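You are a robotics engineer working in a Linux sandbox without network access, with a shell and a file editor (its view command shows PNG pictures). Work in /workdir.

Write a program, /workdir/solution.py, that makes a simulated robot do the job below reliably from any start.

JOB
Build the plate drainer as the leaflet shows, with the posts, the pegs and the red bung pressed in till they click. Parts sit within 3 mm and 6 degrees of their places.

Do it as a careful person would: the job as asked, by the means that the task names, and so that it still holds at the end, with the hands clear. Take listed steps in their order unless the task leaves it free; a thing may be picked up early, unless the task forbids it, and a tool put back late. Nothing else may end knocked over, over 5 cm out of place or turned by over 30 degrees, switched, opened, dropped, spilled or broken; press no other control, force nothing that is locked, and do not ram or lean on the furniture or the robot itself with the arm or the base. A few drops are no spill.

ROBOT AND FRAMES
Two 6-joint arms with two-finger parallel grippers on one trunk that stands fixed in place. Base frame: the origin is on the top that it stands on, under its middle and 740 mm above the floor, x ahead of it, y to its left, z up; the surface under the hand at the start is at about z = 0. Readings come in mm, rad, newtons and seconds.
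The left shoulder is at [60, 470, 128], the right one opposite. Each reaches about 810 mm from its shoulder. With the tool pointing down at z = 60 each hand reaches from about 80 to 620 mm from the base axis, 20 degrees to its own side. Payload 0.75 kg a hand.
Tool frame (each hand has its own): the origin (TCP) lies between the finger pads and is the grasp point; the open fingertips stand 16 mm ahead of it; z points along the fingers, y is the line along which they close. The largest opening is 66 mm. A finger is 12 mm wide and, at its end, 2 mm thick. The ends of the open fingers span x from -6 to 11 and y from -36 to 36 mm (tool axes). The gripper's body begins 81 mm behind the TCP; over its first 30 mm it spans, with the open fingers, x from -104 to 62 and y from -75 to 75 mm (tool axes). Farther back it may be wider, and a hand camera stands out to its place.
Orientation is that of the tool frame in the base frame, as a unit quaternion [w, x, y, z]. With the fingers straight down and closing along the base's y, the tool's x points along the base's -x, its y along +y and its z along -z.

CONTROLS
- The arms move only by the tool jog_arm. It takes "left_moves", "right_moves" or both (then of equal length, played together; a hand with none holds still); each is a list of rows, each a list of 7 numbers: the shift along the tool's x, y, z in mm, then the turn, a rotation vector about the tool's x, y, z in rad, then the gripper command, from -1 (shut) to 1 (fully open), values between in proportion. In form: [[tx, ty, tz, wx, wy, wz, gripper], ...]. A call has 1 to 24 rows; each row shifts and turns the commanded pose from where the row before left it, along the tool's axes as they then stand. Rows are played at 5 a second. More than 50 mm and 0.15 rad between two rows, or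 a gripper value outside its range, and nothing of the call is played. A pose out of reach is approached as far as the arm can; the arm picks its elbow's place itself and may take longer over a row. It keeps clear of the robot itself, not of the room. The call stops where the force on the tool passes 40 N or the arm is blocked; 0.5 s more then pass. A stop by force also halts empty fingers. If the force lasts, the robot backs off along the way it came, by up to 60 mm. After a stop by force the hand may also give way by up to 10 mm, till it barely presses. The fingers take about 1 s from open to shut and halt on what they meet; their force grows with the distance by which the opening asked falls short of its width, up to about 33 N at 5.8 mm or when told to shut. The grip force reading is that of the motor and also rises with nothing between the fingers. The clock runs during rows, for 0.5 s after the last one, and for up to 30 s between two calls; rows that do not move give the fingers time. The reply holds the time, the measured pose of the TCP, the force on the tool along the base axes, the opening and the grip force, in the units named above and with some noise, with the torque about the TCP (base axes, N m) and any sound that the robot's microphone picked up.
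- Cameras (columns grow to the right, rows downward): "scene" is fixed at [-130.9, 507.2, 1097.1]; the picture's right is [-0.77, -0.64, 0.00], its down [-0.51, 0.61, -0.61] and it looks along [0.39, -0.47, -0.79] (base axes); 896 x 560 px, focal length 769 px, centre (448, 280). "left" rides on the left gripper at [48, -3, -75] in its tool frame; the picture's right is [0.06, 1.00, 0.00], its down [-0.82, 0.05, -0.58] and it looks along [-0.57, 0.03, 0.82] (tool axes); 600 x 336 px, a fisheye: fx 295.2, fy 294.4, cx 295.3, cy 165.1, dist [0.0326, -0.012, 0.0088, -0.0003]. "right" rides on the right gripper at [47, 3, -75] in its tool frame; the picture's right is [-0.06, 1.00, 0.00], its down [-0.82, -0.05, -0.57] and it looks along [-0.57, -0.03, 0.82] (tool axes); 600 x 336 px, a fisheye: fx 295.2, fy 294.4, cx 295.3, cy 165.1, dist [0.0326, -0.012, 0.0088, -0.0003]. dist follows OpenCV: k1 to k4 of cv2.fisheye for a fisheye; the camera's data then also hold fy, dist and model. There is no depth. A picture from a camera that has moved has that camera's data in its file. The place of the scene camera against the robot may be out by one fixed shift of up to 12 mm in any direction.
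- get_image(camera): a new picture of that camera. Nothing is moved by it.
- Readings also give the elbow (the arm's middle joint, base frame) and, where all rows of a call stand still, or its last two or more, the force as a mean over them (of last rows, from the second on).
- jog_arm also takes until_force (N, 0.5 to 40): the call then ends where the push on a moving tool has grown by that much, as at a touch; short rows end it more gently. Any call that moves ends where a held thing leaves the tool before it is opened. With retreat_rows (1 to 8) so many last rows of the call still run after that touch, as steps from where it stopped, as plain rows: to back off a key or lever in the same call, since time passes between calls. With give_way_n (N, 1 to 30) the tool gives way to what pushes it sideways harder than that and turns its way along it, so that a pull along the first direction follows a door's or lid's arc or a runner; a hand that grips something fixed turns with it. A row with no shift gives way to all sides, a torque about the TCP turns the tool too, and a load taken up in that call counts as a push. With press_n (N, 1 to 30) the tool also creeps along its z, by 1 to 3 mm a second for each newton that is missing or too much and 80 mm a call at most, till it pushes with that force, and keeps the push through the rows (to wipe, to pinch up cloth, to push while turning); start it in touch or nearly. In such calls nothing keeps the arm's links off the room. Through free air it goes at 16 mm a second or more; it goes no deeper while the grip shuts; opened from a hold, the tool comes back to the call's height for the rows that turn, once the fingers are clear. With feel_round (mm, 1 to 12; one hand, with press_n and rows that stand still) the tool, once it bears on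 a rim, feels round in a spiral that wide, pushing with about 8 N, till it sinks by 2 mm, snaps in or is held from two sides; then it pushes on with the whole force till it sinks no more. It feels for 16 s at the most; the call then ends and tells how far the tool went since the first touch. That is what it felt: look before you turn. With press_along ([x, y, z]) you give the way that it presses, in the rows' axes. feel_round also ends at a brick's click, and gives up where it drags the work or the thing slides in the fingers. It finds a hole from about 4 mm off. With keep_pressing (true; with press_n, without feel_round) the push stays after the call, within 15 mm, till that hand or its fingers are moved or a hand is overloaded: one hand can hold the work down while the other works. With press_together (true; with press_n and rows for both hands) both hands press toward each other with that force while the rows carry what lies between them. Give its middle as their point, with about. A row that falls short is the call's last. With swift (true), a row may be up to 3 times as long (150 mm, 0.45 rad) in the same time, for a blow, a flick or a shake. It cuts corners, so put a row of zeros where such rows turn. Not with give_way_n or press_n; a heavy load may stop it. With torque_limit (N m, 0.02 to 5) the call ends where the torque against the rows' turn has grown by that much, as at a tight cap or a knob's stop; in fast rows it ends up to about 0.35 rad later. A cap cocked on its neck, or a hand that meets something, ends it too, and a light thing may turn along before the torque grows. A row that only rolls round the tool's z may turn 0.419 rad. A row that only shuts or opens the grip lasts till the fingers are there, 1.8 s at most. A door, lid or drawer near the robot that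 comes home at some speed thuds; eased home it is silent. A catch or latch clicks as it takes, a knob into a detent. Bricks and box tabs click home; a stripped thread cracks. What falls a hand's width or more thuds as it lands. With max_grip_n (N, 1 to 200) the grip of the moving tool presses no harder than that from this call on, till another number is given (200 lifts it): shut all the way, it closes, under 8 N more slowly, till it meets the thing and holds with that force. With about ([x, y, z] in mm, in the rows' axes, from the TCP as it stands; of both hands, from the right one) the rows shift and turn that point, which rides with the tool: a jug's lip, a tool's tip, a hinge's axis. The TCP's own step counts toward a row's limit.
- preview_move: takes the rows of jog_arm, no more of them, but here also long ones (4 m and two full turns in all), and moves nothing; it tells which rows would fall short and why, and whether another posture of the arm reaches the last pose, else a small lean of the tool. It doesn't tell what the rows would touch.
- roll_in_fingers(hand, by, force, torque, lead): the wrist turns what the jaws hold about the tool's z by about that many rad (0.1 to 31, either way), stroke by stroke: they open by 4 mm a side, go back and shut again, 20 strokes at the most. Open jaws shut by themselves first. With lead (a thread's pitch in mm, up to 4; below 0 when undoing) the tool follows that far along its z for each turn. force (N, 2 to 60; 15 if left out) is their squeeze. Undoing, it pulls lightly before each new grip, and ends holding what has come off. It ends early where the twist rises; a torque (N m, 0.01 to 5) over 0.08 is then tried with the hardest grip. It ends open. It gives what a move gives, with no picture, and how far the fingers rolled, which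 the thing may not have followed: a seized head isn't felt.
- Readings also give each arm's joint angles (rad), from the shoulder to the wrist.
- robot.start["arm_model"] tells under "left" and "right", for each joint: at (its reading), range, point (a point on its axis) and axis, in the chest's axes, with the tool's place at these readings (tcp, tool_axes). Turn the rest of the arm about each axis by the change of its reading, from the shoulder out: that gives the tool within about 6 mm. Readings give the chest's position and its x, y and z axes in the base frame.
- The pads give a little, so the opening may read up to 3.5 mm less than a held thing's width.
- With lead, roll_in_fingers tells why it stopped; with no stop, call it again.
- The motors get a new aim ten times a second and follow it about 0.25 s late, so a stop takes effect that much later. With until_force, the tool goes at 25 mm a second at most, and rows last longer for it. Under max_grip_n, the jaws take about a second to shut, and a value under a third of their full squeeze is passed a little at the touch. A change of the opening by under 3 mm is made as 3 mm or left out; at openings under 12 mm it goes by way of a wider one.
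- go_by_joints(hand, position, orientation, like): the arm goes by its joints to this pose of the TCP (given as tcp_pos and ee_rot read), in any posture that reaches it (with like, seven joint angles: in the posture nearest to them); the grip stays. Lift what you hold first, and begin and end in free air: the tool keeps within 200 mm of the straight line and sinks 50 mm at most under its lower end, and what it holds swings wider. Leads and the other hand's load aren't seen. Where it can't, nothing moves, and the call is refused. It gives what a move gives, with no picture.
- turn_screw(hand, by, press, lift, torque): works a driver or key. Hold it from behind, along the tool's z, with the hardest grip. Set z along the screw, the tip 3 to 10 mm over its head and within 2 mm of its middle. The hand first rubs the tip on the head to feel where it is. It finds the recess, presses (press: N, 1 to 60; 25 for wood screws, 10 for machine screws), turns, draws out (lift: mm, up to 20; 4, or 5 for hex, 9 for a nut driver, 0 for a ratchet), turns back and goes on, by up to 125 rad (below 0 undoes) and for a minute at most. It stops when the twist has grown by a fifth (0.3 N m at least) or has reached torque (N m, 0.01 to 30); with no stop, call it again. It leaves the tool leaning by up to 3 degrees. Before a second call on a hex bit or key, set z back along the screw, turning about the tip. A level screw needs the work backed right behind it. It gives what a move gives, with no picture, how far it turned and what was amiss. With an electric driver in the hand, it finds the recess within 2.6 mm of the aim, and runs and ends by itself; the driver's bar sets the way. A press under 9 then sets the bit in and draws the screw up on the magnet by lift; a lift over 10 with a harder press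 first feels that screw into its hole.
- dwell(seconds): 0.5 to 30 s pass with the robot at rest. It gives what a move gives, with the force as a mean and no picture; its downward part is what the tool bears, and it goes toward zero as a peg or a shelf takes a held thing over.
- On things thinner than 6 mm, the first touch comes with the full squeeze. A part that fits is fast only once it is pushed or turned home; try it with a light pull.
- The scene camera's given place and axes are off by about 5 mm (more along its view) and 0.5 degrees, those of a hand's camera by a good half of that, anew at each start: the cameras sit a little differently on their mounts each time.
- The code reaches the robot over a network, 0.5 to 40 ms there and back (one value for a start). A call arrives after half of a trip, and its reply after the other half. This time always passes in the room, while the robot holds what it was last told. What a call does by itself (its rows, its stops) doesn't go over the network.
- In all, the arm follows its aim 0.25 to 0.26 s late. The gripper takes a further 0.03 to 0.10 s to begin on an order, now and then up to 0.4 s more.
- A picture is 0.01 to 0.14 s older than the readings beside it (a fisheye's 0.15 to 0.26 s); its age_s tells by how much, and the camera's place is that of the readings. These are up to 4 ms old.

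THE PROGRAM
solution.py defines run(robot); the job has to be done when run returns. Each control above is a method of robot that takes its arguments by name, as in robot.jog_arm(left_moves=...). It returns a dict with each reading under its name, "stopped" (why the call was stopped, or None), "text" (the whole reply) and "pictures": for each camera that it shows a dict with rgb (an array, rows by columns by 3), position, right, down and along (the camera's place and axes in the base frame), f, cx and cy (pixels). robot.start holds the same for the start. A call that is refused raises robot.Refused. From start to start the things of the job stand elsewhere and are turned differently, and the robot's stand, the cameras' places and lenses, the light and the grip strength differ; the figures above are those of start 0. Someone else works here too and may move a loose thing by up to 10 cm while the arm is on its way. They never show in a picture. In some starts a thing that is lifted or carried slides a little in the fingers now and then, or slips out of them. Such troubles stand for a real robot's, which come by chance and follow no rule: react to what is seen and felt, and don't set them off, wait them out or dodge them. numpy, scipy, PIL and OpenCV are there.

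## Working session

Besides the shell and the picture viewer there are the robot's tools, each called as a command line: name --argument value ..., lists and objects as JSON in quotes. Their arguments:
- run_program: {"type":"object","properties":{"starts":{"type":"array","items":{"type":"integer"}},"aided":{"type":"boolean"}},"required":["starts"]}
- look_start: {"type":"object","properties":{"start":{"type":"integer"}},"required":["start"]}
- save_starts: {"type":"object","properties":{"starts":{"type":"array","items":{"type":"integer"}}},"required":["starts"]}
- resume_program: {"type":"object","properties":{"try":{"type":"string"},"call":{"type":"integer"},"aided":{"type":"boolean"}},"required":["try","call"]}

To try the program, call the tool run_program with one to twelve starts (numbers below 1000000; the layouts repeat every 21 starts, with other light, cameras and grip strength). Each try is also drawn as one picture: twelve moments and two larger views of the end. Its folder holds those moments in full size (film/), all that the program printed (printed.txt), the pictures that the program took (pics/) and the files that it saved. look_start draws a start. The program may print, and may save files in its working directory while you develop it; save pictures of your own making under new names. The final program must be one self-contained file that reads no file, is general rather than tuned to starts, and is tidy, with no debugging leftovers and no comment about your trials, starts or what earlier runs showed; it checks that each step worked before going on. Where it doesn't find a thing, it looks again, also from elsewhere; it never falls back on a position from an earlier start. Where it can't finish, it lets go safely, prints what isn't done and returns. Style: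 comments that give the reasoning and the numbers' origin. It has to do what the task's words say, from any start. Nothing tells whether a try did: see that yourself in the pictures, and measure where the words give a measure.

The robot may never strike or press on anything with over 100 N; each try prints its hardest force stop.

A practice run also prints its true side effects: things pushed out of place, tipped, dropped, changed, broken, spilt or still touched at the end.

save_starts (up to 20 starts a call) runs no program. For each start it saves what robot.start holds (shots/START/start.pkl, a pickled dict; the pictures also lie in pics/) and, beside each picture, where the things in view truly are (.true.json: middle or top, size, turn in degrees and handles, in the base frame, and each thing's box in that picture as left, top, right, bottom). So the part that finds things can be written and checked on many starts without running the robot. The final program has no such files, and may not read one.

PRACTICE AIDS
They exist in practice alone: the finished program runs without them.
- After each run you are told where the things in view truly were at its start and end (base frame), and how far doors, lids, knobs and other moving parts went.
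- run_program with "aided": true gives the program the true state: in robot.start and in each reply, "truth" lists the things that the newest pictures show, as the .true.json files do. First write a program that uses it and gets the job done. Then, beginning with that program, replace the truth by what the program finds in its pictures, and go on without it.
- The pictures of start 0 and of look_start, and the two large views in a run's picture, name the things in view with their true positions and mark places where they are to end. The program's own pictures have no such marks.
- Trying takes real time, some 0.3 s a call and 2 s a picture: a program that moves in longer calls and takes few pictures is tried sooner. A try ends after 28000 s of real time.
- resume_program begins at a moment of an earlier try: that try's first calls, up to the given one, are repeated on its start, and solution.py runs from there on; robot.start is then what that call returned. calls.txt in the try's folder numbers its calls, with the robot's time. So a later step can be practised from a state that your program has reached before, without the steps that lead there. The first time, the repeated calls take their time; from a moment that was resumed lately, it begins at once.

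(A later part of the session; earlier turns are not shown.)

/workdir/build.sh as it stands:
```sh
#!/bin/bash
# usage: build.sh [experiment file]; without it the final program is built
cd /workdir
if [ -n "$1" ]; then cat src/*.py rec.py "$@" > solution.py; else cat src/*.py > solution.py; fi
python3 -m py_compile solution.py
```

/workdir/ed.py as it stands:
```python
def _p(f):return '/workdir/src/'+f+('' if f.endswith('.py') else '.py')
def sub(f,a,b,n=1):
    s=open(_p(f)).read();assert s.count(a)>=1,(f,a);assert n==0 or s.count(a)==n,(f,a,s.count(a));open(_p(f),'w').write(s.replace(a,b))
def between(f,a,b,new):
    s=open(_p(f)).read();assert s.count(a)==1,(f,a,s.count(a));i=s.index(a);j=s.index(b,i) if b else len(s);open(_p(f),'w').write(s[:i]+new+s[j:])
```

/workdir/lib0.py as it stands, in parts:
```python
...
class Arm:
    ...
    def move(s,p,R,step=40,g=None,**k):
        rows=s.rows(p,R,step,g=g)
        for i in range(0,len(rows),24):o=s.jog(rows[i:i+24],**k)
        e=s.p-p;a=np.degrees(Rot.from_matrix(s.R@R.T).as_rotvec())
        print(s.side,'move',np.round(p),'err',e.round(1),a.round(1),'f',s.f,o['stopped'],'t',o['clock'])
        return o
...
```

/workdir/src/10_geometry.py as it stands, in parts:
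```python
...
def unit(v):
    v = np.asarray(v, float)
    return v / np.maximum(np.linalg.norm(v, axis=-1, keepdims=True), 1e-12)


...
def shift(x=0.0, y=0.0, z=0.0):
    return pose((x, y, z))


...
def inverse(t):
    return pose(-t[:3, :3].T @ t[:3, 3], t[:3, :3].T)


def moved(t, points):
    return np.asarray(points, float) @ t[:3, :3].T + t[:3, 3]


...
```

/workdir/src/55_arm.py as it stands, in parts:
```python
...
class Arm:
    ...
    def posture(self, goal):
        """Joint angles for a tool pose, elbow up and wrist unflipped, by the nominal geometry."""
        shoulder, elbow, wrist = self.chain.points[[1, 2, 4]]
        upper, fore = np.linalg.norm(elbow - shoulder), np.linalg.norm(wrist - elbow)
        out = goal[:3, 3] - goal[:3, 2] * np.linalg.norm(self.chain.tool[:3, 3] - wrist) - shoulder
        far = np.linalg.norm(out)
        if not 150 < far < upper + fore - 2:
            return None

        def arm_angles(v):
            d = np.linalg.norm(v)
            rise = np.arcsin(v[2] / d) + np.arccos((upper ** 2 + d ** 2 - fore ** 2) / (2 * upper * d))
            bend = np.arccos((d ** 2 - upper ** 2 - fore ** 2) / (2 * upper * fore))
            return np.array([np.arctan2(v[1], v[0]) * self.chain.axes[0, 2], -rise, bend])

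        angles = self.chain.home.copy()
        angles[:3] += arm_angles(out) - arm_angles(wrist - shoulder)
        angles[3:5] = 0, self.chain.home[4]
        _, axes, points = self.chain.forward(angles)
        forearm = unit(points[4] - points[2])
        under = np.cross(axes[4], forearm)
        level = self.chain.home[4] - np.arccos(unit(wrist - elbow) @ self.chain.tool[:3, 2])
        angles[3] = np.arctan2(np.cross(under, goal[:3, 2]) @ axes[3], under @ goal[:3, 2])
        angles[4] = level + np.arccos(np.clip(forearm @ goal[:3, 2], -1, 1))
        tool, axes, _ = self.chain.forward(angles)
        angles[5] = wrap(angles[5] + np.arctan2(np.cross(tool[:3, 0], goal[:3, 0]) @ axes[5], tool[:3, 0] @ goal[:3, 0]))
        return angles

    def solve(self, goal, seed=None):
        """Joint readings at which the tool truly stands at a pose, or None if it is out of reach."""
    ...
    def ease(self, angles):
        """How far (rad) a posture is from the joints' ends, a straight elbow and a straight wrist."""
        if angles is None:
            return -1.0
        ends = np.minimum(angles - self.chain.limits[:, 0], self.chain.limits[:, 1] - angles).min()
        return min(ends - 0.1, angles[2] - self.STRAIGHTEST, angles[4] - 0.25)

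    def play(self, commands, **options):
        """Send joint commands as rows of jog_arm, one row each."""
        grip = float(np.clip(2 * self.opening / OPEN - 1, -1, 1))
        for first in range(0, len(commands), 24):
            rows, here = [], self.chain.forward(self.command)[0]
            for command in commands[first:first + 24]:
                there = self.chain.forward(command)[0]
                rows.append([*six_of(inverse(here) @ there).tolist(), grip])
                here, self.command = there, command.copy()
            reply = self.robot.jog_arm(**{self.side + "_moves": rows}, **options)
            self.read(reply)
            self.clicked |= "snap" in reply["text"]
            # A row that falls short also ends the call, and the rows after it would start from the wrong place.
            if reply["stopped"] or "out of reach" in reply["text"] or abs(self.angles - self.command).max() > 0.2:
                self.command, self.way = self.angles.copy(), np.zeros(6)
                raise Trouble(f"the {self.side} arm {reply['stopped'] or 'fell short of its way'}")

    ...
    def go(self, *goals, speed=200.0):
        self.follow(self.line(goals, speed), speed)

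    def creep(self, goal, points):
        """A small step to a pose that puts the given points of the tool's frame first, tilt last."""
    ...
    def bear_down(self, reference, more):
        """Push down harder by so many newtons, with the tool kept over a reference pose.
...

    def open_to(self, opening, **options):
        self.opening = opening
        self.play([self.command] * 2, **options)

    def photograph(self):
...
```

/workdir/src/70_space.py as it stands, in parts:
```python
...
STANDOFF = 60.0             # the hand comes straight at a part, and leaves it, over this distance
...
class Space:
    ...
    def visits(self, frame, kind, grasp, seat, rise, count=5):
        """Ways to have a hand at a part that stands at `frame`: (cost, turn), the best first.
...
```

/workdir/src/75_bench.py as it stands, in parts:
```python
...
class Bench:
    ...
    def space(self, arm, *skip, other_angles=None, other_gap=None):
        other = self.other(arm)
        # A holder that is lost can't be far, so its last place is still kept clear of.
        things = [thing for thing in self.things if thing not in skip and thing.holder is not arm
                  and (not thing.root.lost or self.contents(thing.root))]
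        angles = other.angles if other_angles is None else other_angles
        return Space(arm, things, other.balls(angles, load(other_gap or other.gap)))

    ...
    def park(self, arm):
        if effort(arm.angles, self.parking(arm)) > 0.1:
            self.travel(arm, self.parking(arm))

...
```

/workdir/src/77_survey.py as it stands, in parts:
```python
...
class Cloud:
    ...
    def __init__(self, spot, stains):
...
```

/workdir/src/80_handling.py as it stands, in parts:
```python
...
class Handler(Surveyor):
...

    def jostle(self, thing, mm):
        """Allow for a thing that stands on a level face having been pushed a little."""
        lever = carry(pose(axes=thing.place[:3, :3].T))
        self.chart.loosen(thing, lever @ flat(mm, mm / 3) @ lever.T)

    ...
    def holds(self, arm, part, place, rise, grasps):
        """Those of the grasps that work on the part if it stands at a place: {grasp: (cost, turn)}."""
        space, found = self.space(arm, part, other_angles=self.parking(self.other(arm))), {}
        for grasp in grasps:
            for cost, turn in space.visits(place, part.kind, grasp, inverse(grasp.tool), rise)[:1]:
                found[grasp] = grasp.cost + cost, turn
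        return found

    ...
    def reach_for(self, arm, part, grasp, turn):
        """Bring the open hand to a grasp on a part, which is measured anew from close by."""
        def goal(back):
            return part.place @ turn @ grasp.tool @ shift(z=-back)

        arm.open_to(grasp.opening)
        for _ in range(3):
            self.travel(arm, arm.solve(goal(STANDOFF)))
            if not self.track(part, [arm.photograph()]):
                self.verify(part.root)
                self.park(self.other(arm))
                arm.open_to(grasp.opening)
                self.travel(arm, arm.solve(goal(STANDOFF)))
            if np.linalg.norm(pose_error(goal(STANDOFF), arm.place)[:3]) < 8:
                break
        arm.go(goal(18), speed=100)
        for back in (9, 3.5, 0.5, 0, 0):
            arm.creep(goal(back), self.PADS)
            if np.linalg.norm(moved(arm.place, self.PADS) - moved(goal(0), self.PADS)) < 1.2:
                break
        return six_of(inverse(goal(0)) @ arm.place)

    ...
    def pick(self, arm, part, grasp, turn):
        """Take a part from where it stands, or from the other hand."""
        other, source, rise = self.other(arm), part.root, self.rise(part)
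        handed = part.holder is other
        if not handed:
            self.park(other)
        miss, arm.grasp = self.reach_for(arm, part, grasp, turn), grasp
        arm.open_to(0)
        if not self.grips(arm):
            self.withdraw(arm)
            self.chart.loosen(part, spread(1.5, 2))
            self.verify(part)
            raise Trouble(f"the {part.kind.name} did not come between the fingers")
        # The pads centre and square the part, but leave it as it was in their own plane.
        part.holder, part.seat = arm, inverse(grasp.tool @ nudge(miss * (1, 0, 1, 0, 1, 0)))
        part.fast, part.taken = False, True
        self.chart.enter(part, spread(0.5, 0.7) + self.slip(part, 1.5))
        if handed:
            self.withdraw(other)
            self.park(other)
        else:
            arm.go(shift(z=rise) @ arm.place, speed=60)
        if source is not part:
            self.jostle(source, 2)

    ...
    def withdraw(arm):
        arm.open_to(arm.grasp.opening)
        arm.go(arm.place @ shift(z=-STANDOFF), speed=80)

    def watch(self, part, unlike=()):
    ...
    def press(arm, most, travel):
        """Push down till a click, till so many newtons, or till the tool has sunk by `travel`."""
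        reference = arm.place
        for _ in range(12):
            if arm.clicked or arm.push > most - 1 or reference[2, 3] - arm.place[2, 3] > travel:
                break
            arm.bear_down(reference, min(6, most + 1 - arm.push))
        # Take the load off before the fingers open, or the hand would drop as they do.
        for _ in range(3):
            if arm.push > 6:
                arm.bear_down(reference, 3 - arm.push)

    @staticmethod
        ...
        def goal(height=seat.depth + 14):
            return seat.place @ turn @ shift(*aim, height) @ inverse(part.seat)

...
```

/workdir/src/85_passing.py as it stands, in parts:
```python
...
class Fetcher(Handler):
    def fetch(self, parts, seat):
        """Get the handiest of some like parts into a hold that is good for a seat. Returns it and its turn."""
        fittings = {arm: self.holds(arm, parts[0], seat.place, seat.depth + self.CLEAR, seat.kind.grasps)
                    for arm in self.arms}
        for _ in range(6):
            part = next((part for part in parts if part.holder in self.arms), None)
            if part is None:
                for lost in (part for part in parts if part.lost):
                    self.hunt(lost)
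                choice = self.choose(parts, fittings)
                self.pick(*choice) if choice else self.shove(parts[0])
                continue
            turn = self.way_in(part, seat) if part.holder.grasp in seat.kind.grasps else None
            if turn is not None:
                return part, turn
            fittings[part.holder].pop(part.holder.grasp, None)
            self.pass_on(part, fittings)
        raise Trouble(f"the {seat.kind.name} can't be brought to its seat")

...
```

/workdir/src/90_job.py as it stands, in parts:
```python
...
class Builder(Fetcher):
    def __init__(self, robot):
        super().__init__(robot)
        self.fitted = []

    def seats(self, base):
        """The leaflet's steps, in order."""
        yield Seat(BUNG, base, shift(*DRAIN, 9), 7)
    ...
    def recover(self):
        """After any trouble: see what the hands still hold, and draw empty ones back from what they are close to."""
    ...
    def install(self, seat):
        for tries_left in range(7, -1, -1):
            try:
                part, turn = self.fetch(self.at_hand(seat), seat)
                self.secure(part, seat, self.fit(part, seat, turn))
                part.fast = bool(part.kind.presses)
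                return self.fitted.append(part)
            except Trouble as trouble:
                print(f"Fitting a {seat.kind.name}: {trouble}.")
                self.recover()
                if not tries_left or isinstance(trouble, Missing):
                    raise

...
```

```bash
cd /workdir; cat > e.py <<'EOF'
from ed import *
sub('55_arm','''        far = np.linalg.norm(out)
        if not 150 < far < upper + fore - 2:
            return None

        def arm_angles(v):
            d = np.linalg.norm(v)
            rise = np.arcsin(v[2] / d) + np.arccos((upper ** 2 + d ** 2 - fore ** 2) / (2 * upper * d))
''','''        # The true arm may reach some millimetres farther than the nominal one, so that is left to `solve`.
        if not 150 < np.linalg.norm(out) < upper + fore + 12:
            return None

        def arm_angles(v):
            d = min(np.linalg.norm(v), upper + fore - 2)
            rise = np.arcsin(unit(v)[2]) + np.arccos((upper ** 2 + d ** 2 - fore ** 2) / (2 * upper * d))
''')
sub('55_arm','''    def open_to(self, opening, **options):
        self.opening = opening
        self.play([self.command] * 2, **options)
''','''    def relieve(self, reference):
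        """Take the load off the tool, or the hand would drop as the fingers move."""
        for _ in range(3):
            if self.push > 6:
                self.bear_down(reference, 3 - self.push)

    def open_to(self, opening):
        self.opening = opening
        self.play([self.command] * 2)
''')
sub('55_arm','def play(self, commands, **options):','def play(self, commands):')
sub('55_arm','''rows}, **options)''','''rows})''')
sub('80_handling','''        # Take the load off before the fingers open, or the hand would drop as they do.
        for _ in range(3):
            if arm.push > 6:
                arm.bear_down(reference, 3 - arm.push)
''','''        arm.relieve(reference)
''')
sub('80_handling','''        for back in (9, 3.5, 0.5, 0, 0):
            arm.creep(goal(back), self.PADS)
            if np.linalg.norm(moved(arm.place, self.PADS) - moved(goal(0), self.PADS)) < 1.2:
                break
''','''        for back, within in zip((9, 3.5, 0.5, 0, 0, 0, 0), (1.2, 1.2, 1.2, 1.2, 2.5, 2.5, 2.5)):
            arm.creep(goal(back), self.PADS)
            # Free steps read 8 N at most, so beyond that a fingertip has met the table or the part.
            if back < 1 and arm.push > 11:
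                arm.relieve(arm.place)
                break
            if np.linalg.norm(moved(arm.place, self.PADS) - moved(goal(0), self.PADS)) < within:
                break
''')
sub('80_handling','''        arm.open_to(arm.grasp.opening)
        arm.go(arm.place @ shift(z=-STANDOFF), speed=80)
''','''        """Let go, and draw back along the fingers as far as the arm's reach allows."""
        arm.open_to(arm.grasp.opening)
        goals = [arm.place @ shift(z=-back) for back in (STANDOFF, 40, 20)]
        arm.go(next((goal for goal in goals if arm.ease(arm.solve(goal, arm.angles)) > -0.08), goals[-1]), speed=80)
''')
sub('80_handling','''    def jostle(self, thing, mm):''','''    def __init__(self, robot):
        super().__init__(robot)
        # The (arm, grasp) last chosen, and those that were in use when the present step went wrong.
        self.hold, self.setbacks = None, []

    def jostle(self, thing, mm):''')
sub('80_handling','''        for grasp in grasps:
            for cost, turn in space.visits(place, part.kind, grasp, inverse(grasp.tool), rise)[:1]:
''','''        for grasp in (grasp for grasp in grasps if self.setbacks.count((arm, grasp)) < 3):
            for cost, turn in space.visits(place, part.kind, grasp, inverse(grasp.tool), rise)[:1]:
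''')
sub('80_handling','''        """Those of the grasps that work on the part if it stands at a place: {grasp: (cost, turn)}."""''',
'''        """Those of the grasps that work on the part if it stands at a place: {grasp: (cost, turn)}.
        One that has led to trouble three times is left out, so that another gets its chance."""''')
sub('80_handling','''        handed = part.holder is other
        if not handed:
            self.park(other)
        miss, arm.grasp = self.reach_for(arm, part, grasp, turn), grasp
''','''        handed, self.hold, arm.grasp = part.holder is other, (arm, grasp), grasp
        if not handed:
            self.park(other)
        miss = self.reach_for(arm, part, grasp, turn)
''')
sub('85_passing','''if part.holder.grasp in seat.kind.grasps else None''','''if part.holder.grasp in fittings[part.holder] else None''')
sub('90_job','''        for tries_left in range(7, -1, -1):
''','''        self.hold, self.setbacks = None, []
        for tries_left in range(9, -1, -1):
''')
sub('90_job','''                self.recover()
                if not''','''                self.setbacks.append(self.hold)
                self.recover()
                if not''')
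EOF
python3 e.py; grep -n 'options' rec.py src/55_arm.py; grep -n 'def _play2' -A14 rec.py; cat src/77_survey.py | head -30
```

```text
rec.py:20:np.set_printoptions(suppress=True,linewidth=200,precision=2)
47:def _play2(a,commands,**k):
48-    try:_play(a,commands,**k)
49-    finally:
50-        o=a.robot.log[-1][2];said=' | '.join(l for l in o['text'].split('\n') if not l.startswith(('left','right','clock','chest','stops so')))
51-        if _REF[0] and _REF[0][0] is a:
52-            e=_REF[0][1]();note(f'    {len(a.robot.log)-1}',e.round(1),'F',np.array(o.get(a.side+'_mean force',o[a.side+'_contact_force'])).round(1),'gap',a.gap,'lag',((a.command-a.angles)*1e3).round().astype(int),said)
53-        elif said:note(f'    {len(a.robot.log)-1}',a.side,said)
54-Arm.play=_play2
55-def traced(cls,name,ref=None):
56-    f=getattr(cls,name)
57-    def g(B,*a,**k):
58-        def d(x):
59-            if isinstance(x,(Thing,Seat)):return x.kind.name
60-            if isinstance(x,Arm):return x.side
61-            if isinstance(x,Grasp):return 'grasp'+str([(K.grasps+K.offers+K.presses).index(x) for K in KINDS_ if x in K.grasps+K.offers+K.presses])
# ---------------------------------------------------------------------------------------------
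# The survey: finding the things, the walls and the arms' errors.
# ---------------------------------------------------------------------------------------------

class Cloud:
    """Where in the space round a spot a paint is, going by (photo, stain) pairs."""

    SIZE, CELL = np.array([120, 120, 54]), 3.0

    def __init__(self, spot, stains):
        self.corner, volume = np.r_[spot[:2] - self.CELL * self.SIZE[:2] / 2, -2 * self.CELL], 0
        self.cells = self.corner + self.CELL * (np.indices(self.SIZE).reshape(3, -1).T + 0.5)
        for photo, stain in stains:
            back = inverse(photo.camera)[None]
            volume += stain[photo.cells(back[:, :3, :3], back[:, :3, 3], self.cells, 2, (0, 0), photo.size // 2)][0]
        # One picture alone stains a whole cone of space; the cube favours what several agree on.
        volume = np.pad(((volume / len(stains)) ** 3).reshape(self.SIZE)[1:-1, 1:-1, 1:-1], 1)
        self.maps = {blur: gaussian_filter(volume, blur) for blur in (0.7, 1.5, 3)}

    def search(self, shape, attitude, free):
        """(score, pose, doubt) for poses that put a shape into the paint, the best first. They differ
        from `attitude` only in the `free` ones of a nudge's six numbers."""
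        random, ways = np.random.default_rng(0), np.eye(6)[list(free)] * (100, 100, 100, 1, 1, 1)
        points, weights = moved(attitude, random.choice(shape.balls[:, :3], 48)), self.maps[0.7].ravel() ** 4 + 1e-30
        quaternions = random.normal(size=(len(ways) ** 2 * 800, 4)) * np.r_[ways[:, 3:].sum(0), 1]
        turns = Rotation.from_quat(quaternions)
        shifts = random.choice(self.cells, len(turns), p=weights / weights.sum()) - turns.apply(random.choice(points, len(turns)))

        def scores(draws, blur):
            nudges = draws @ ways
```

```bash
cd /workdir; ./build.sh none.py && (python3 fake.py quick 0 1 2 3 4 5 6 7 8 9 10 > /tmp/f1.txt 2>&1 & python3 fake.py quick 11 12 13 14 15 16 17 18 19 20 > /tmp/f2.txt 2>&1; wait); cut -c1-200 /tmp/f1.txt /tmp/f2.txt | tail -50
```

```text
== 0
real 22 rss 109 cpu 22
== 1
Fitting a long rail: the long rail can't be found.
Not done, since the long rail can't be found. Still to be fitted: long rail (1), short rail (2).
real 48 rss 260 cpu 70
== 2
real 20 rss 260 cpu 90
== 3
real 25 rss 260 cpu 113
== 4
real 22 rss 260 cpu 135
== 5
real 22 rss 260 cpu 155
== 6
real 21 rss 260 cpu 175
== 7
real 21 rss 260 cpu 194
== 8
real 20 rss 260 cpu 214
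== 9
real 17 rss 260 cpu 231
== 10
real 18 rss 260 cpu 249
== 11
real 22 rss 110 cpu 22
== 12
real 21 rss 120 cpu 42
== 13
real 21 rss 130 cpu 61
== 14
real 20 rss 141 cpu 80
== 15
real 20 rss 152 cpu 99
== 16
real 20 rss 162 cpu 118
== 17
real 22 rss 173 cpu 139
== 18
real 21 rss 182 cpu 159
== 19
real 23 rss 194 cpu 181
== 20
real 19 rss 205 cpu 200
```

```bash
cd /workdir; cat fake.py; (python3 fake.py 1 2>&1 | tail -12 | cut -c1-200)
```

```text
"""Kinematic stand-in for the robot, to catch crashes before a real try."""
import pickle,numpy as np,sys,os,time
ns={};exec(open('/workdir/solution.py').read(),ns);globals().update({k:v for k,v in ns.items() if k[0]!='_'})
FG={'left':5,'right':5}
class Fake:
    class Refused(Exception):pass
    def __init__(s,n):
        s.start=pickle.load(open(f'/workdir/shots/{n%21 or 20}/start.pkl','rb'));s.A={d:Arm(s,d) for d in('left','right')};s.o=dict(s.start,pictures={},stopped=None,text='')
    def jog_arm(s,**k):
        for d,a in s.A.items():
            for r in k.get(d+'_moves',[]):
                assert np.linalg.norm(r[:3])<=50 and np.linalg.norm(r[3:6])<=.15
                g=a.chain.forward(a.command)[0]@nudge(np.array(r[:6]))
                for _ in range(4):t,J=a.chain.slopes(a.command);a.command=a.command+np.linalg.lstsq(J,pose_error(g,t),rcond=None)[0]
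                a.angles=np.clip(a.angles,a.command-a.lag(a.command,np.ones(6)),a.command-a.lag(a.command,-np.ones(6)))
                s.o[d+'_finger_gap']=max(33*(r[6]+1),FG[d])
            t=a.chain.forward(a.angles)[0];q=Rotation.from_matrix(t[:3,:3]).as_quat()
            s.o[d+'_tcp_pos']=t[:3,3];s.o[d+'_ee_rot']=[q[3],*q[:3]];s.o[d+'_joint angles']=np.insert(a.angles,2,0)
        return dict(s.o)
    def get_image(s,camera):
        a=s.A[camera];c=a.chain.forward(a.angles)[0]@a.given_mount
        return dict(text='',pictures={camera:dict(s.start['pictures'][camera],rgb=np.zeros((336,600,3),np.uint8)+9,position=c[:3,3],right=c[:3,0],down=c[:3,1],along=c[:3,2])})
class _F:
    support=.8;merit=9
    def __init__(s,p):s.photo=p
Bench.measure=lambda B,t,ps:[_F(p) for p in ps]
Bench.accept=lambda B,t,fs,l:{f.photo:True for f in fs}
_r=Handler.reach_for
def _r2(B,arm,part,g,t):
    FG[arm.side]=max(g.width-1,0);return _r(B,arm,part,g,t)
Handler.reach_for=_r2
def _press(B,arm,most,travel):arm.clicked=most>20
Handler.press=_press
exec(open('/workdir/xt.py').read())
ROOMS={1:(744,-637),18:(744,-686)}
def survey(B):
    T={}
    for name,x,y,yaw in TRUE[n%21]:T.setdefault(name,[]).append(on_table(x,y,yaw*DEG))
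    b=T['drainer base'][0];lx=b[0,3]+130
    if n%21==10:lx=545
    B.add(ROOM,on_table(*ROOMS.get(n%21,(744,-585)),0),flat(10,1));B.add(LEAFLET,on_table(*{11:(514,-199),17:(538,-203),18:(522,-253),20:(524,-199),1:(546,-224)}.get(n%21,(542,-175)),0),flat(10,1));B.add(LEAFLET,on_table(542,1098+ROOMS.get(n%21,(744,-585))[1],0),flat(10,1))
    base=B.add(BASE,b,flat(1,.3))
    h=T['plate hoop'];c=np.mean([t[:3,3] for t in h],0)
    stand=B.add(STAND,pose(c,h[0][:3,:3]),flat(5,1.5));block=B.add(BLOCK,T['corner post'][0]@shift(45,20),flat(5,2))
    for H in(stand,block):
        for k,s in PACKED[H.kind]:B.add(k,s,spread(.2,.3),H)
    for name,k in(('spoon caddy',CADDY),('drain bung',BUNG),('long rail',LONG_RAIL),('short rail',SHORT_RAIL)):
        for t in T.get(name,[]):B.add(k,t,flat(5,2))
    for a in B.arms:a.photograph()
    return base
Surveyor.survey=survey
if len(sys.argv)>1 and sys.argv[1]=='quick':
    sys.argv.pop(1);Handler.watch=lambda B,p,u=():B.other(p.holder).angles
if __name__=='__main__':
  for n in map(int,sys.argv[1:]):
    os.makedirs(f'/tmp/f_start{n}',exist_ok=True);os.chdir(f'/tmp/f_start{n}');ns['_LOG'][0]=None;print('==',n,flush=True);ns['run'](Fake(n))
== 1
Fitting a long rail: the long rail can't be found.
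Not done, since the long rail can't be found. Still to be fitted: long rail (1), short rail (2).
real 45 rss 250 cpu 49
```

```bash
cd /workdir; grep -n '^>\|^!' /tmp/f_start1/trace.txt | tail -16 | cut -c1-160; cp solution.py /tmp/new_sol.py; cat old/src_025/*.py rec.py none.py > solution.py; python3 fake.py quick 1 | cut -c1-200;  grep -n '^>\|^!' /tmp/f_start1/trace.txt | tail -22 | cut -c1-160; cp /tmp/new_sol.py solution.py
```

```text
331:> watch post  #454 t=0.0 cpu=18
333:> lower post  post 6 #458 t=0.0 cpu=18
345:> install long rail #469 t=0.0 cpu=18
346:> pick right long rail grasp[0]  #469 t=0.0 cpu=19
347:> reach_for right long rail grasp[0]  #470 t=0.0 cpu=19
349:> fit long rail long rail  #479 t=0.0 cpu=19
350:> watch long rail  #481 t=0.0 cpu=19
352:> lower long rail  long rail -1.5 #485 t=0.0 cpu=19
365:> shows_in long rail long rail 4  #496 t=0.0 cpu=19
368:> inspect long rail long rail #500 t=0.0 cpu=19
370:> install long rail #502 t=0.0 cpu=19
371:> reach_for right long rail grasp[]  #503 t=0.0 cpu=29
373:> hunt long rail #514 t=0.0 cpu=29
374:!  hunt the long rail can't be found
375:> recover #644 t=0.0 cpu=49
376:!  install the long rail can't be found
== 1
Fitting a long rail: the long rail can't be found.
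Not done, since the long rail can't be found. Still to be fitted: long rail (1), short rail (2).
real 42 rss 250 cpu 47
282:> pick right post grasp[0]  #388 t=0.0 cpu=12
283:> reach_for right post grasp[0]  #388 t=0.0 cpu=12
285:> fit post post  #397 t=0.0 cpu=12
286:> lower post  post 6 #401 t=0.0 cpu=12
298:> install post #412 t=0.0 cpu=12
299:> pick right post grasp[0]  #412 t=0.0 cpu=12
300:> reach_for right post grasp[0]  #412 t=0.0 cpu=12
302:> fit post post  #421 t=0.0 cpu=13
303:> lower post  post 6 #425 t=0.0 cpu=13
315:> install long rail #436 t=0.0 cpu=13
316:> pick right long rail grasp[0]  #436 t=0.0 cpu=13
317:> reach_for right long rail grasp[0]  #436 t=0.0 cpu=13
319:> fit long rail long rail  #445 t=0.0 cpu=13
320:> lower long rail  long rail -1.5 #450 t=0.0 cpu=14
333:> shows_in long rail long rail 4  #461 t=0.0 cpu=14
336:> inspect long rail long rail #465 t=0.0 cpu=14
338:> install long rail #467 t=0.0 cpu=14
339:> reach_for right long rail grasp[]  #467 t=0.0 cpu=23
341:> hunt long rail #478 t=0.0 cpu=23
342:!  hunt the long rail can't be found
343:> recover #609 t=0.0 cpu=47
344:!  install the long rail can't be found
```

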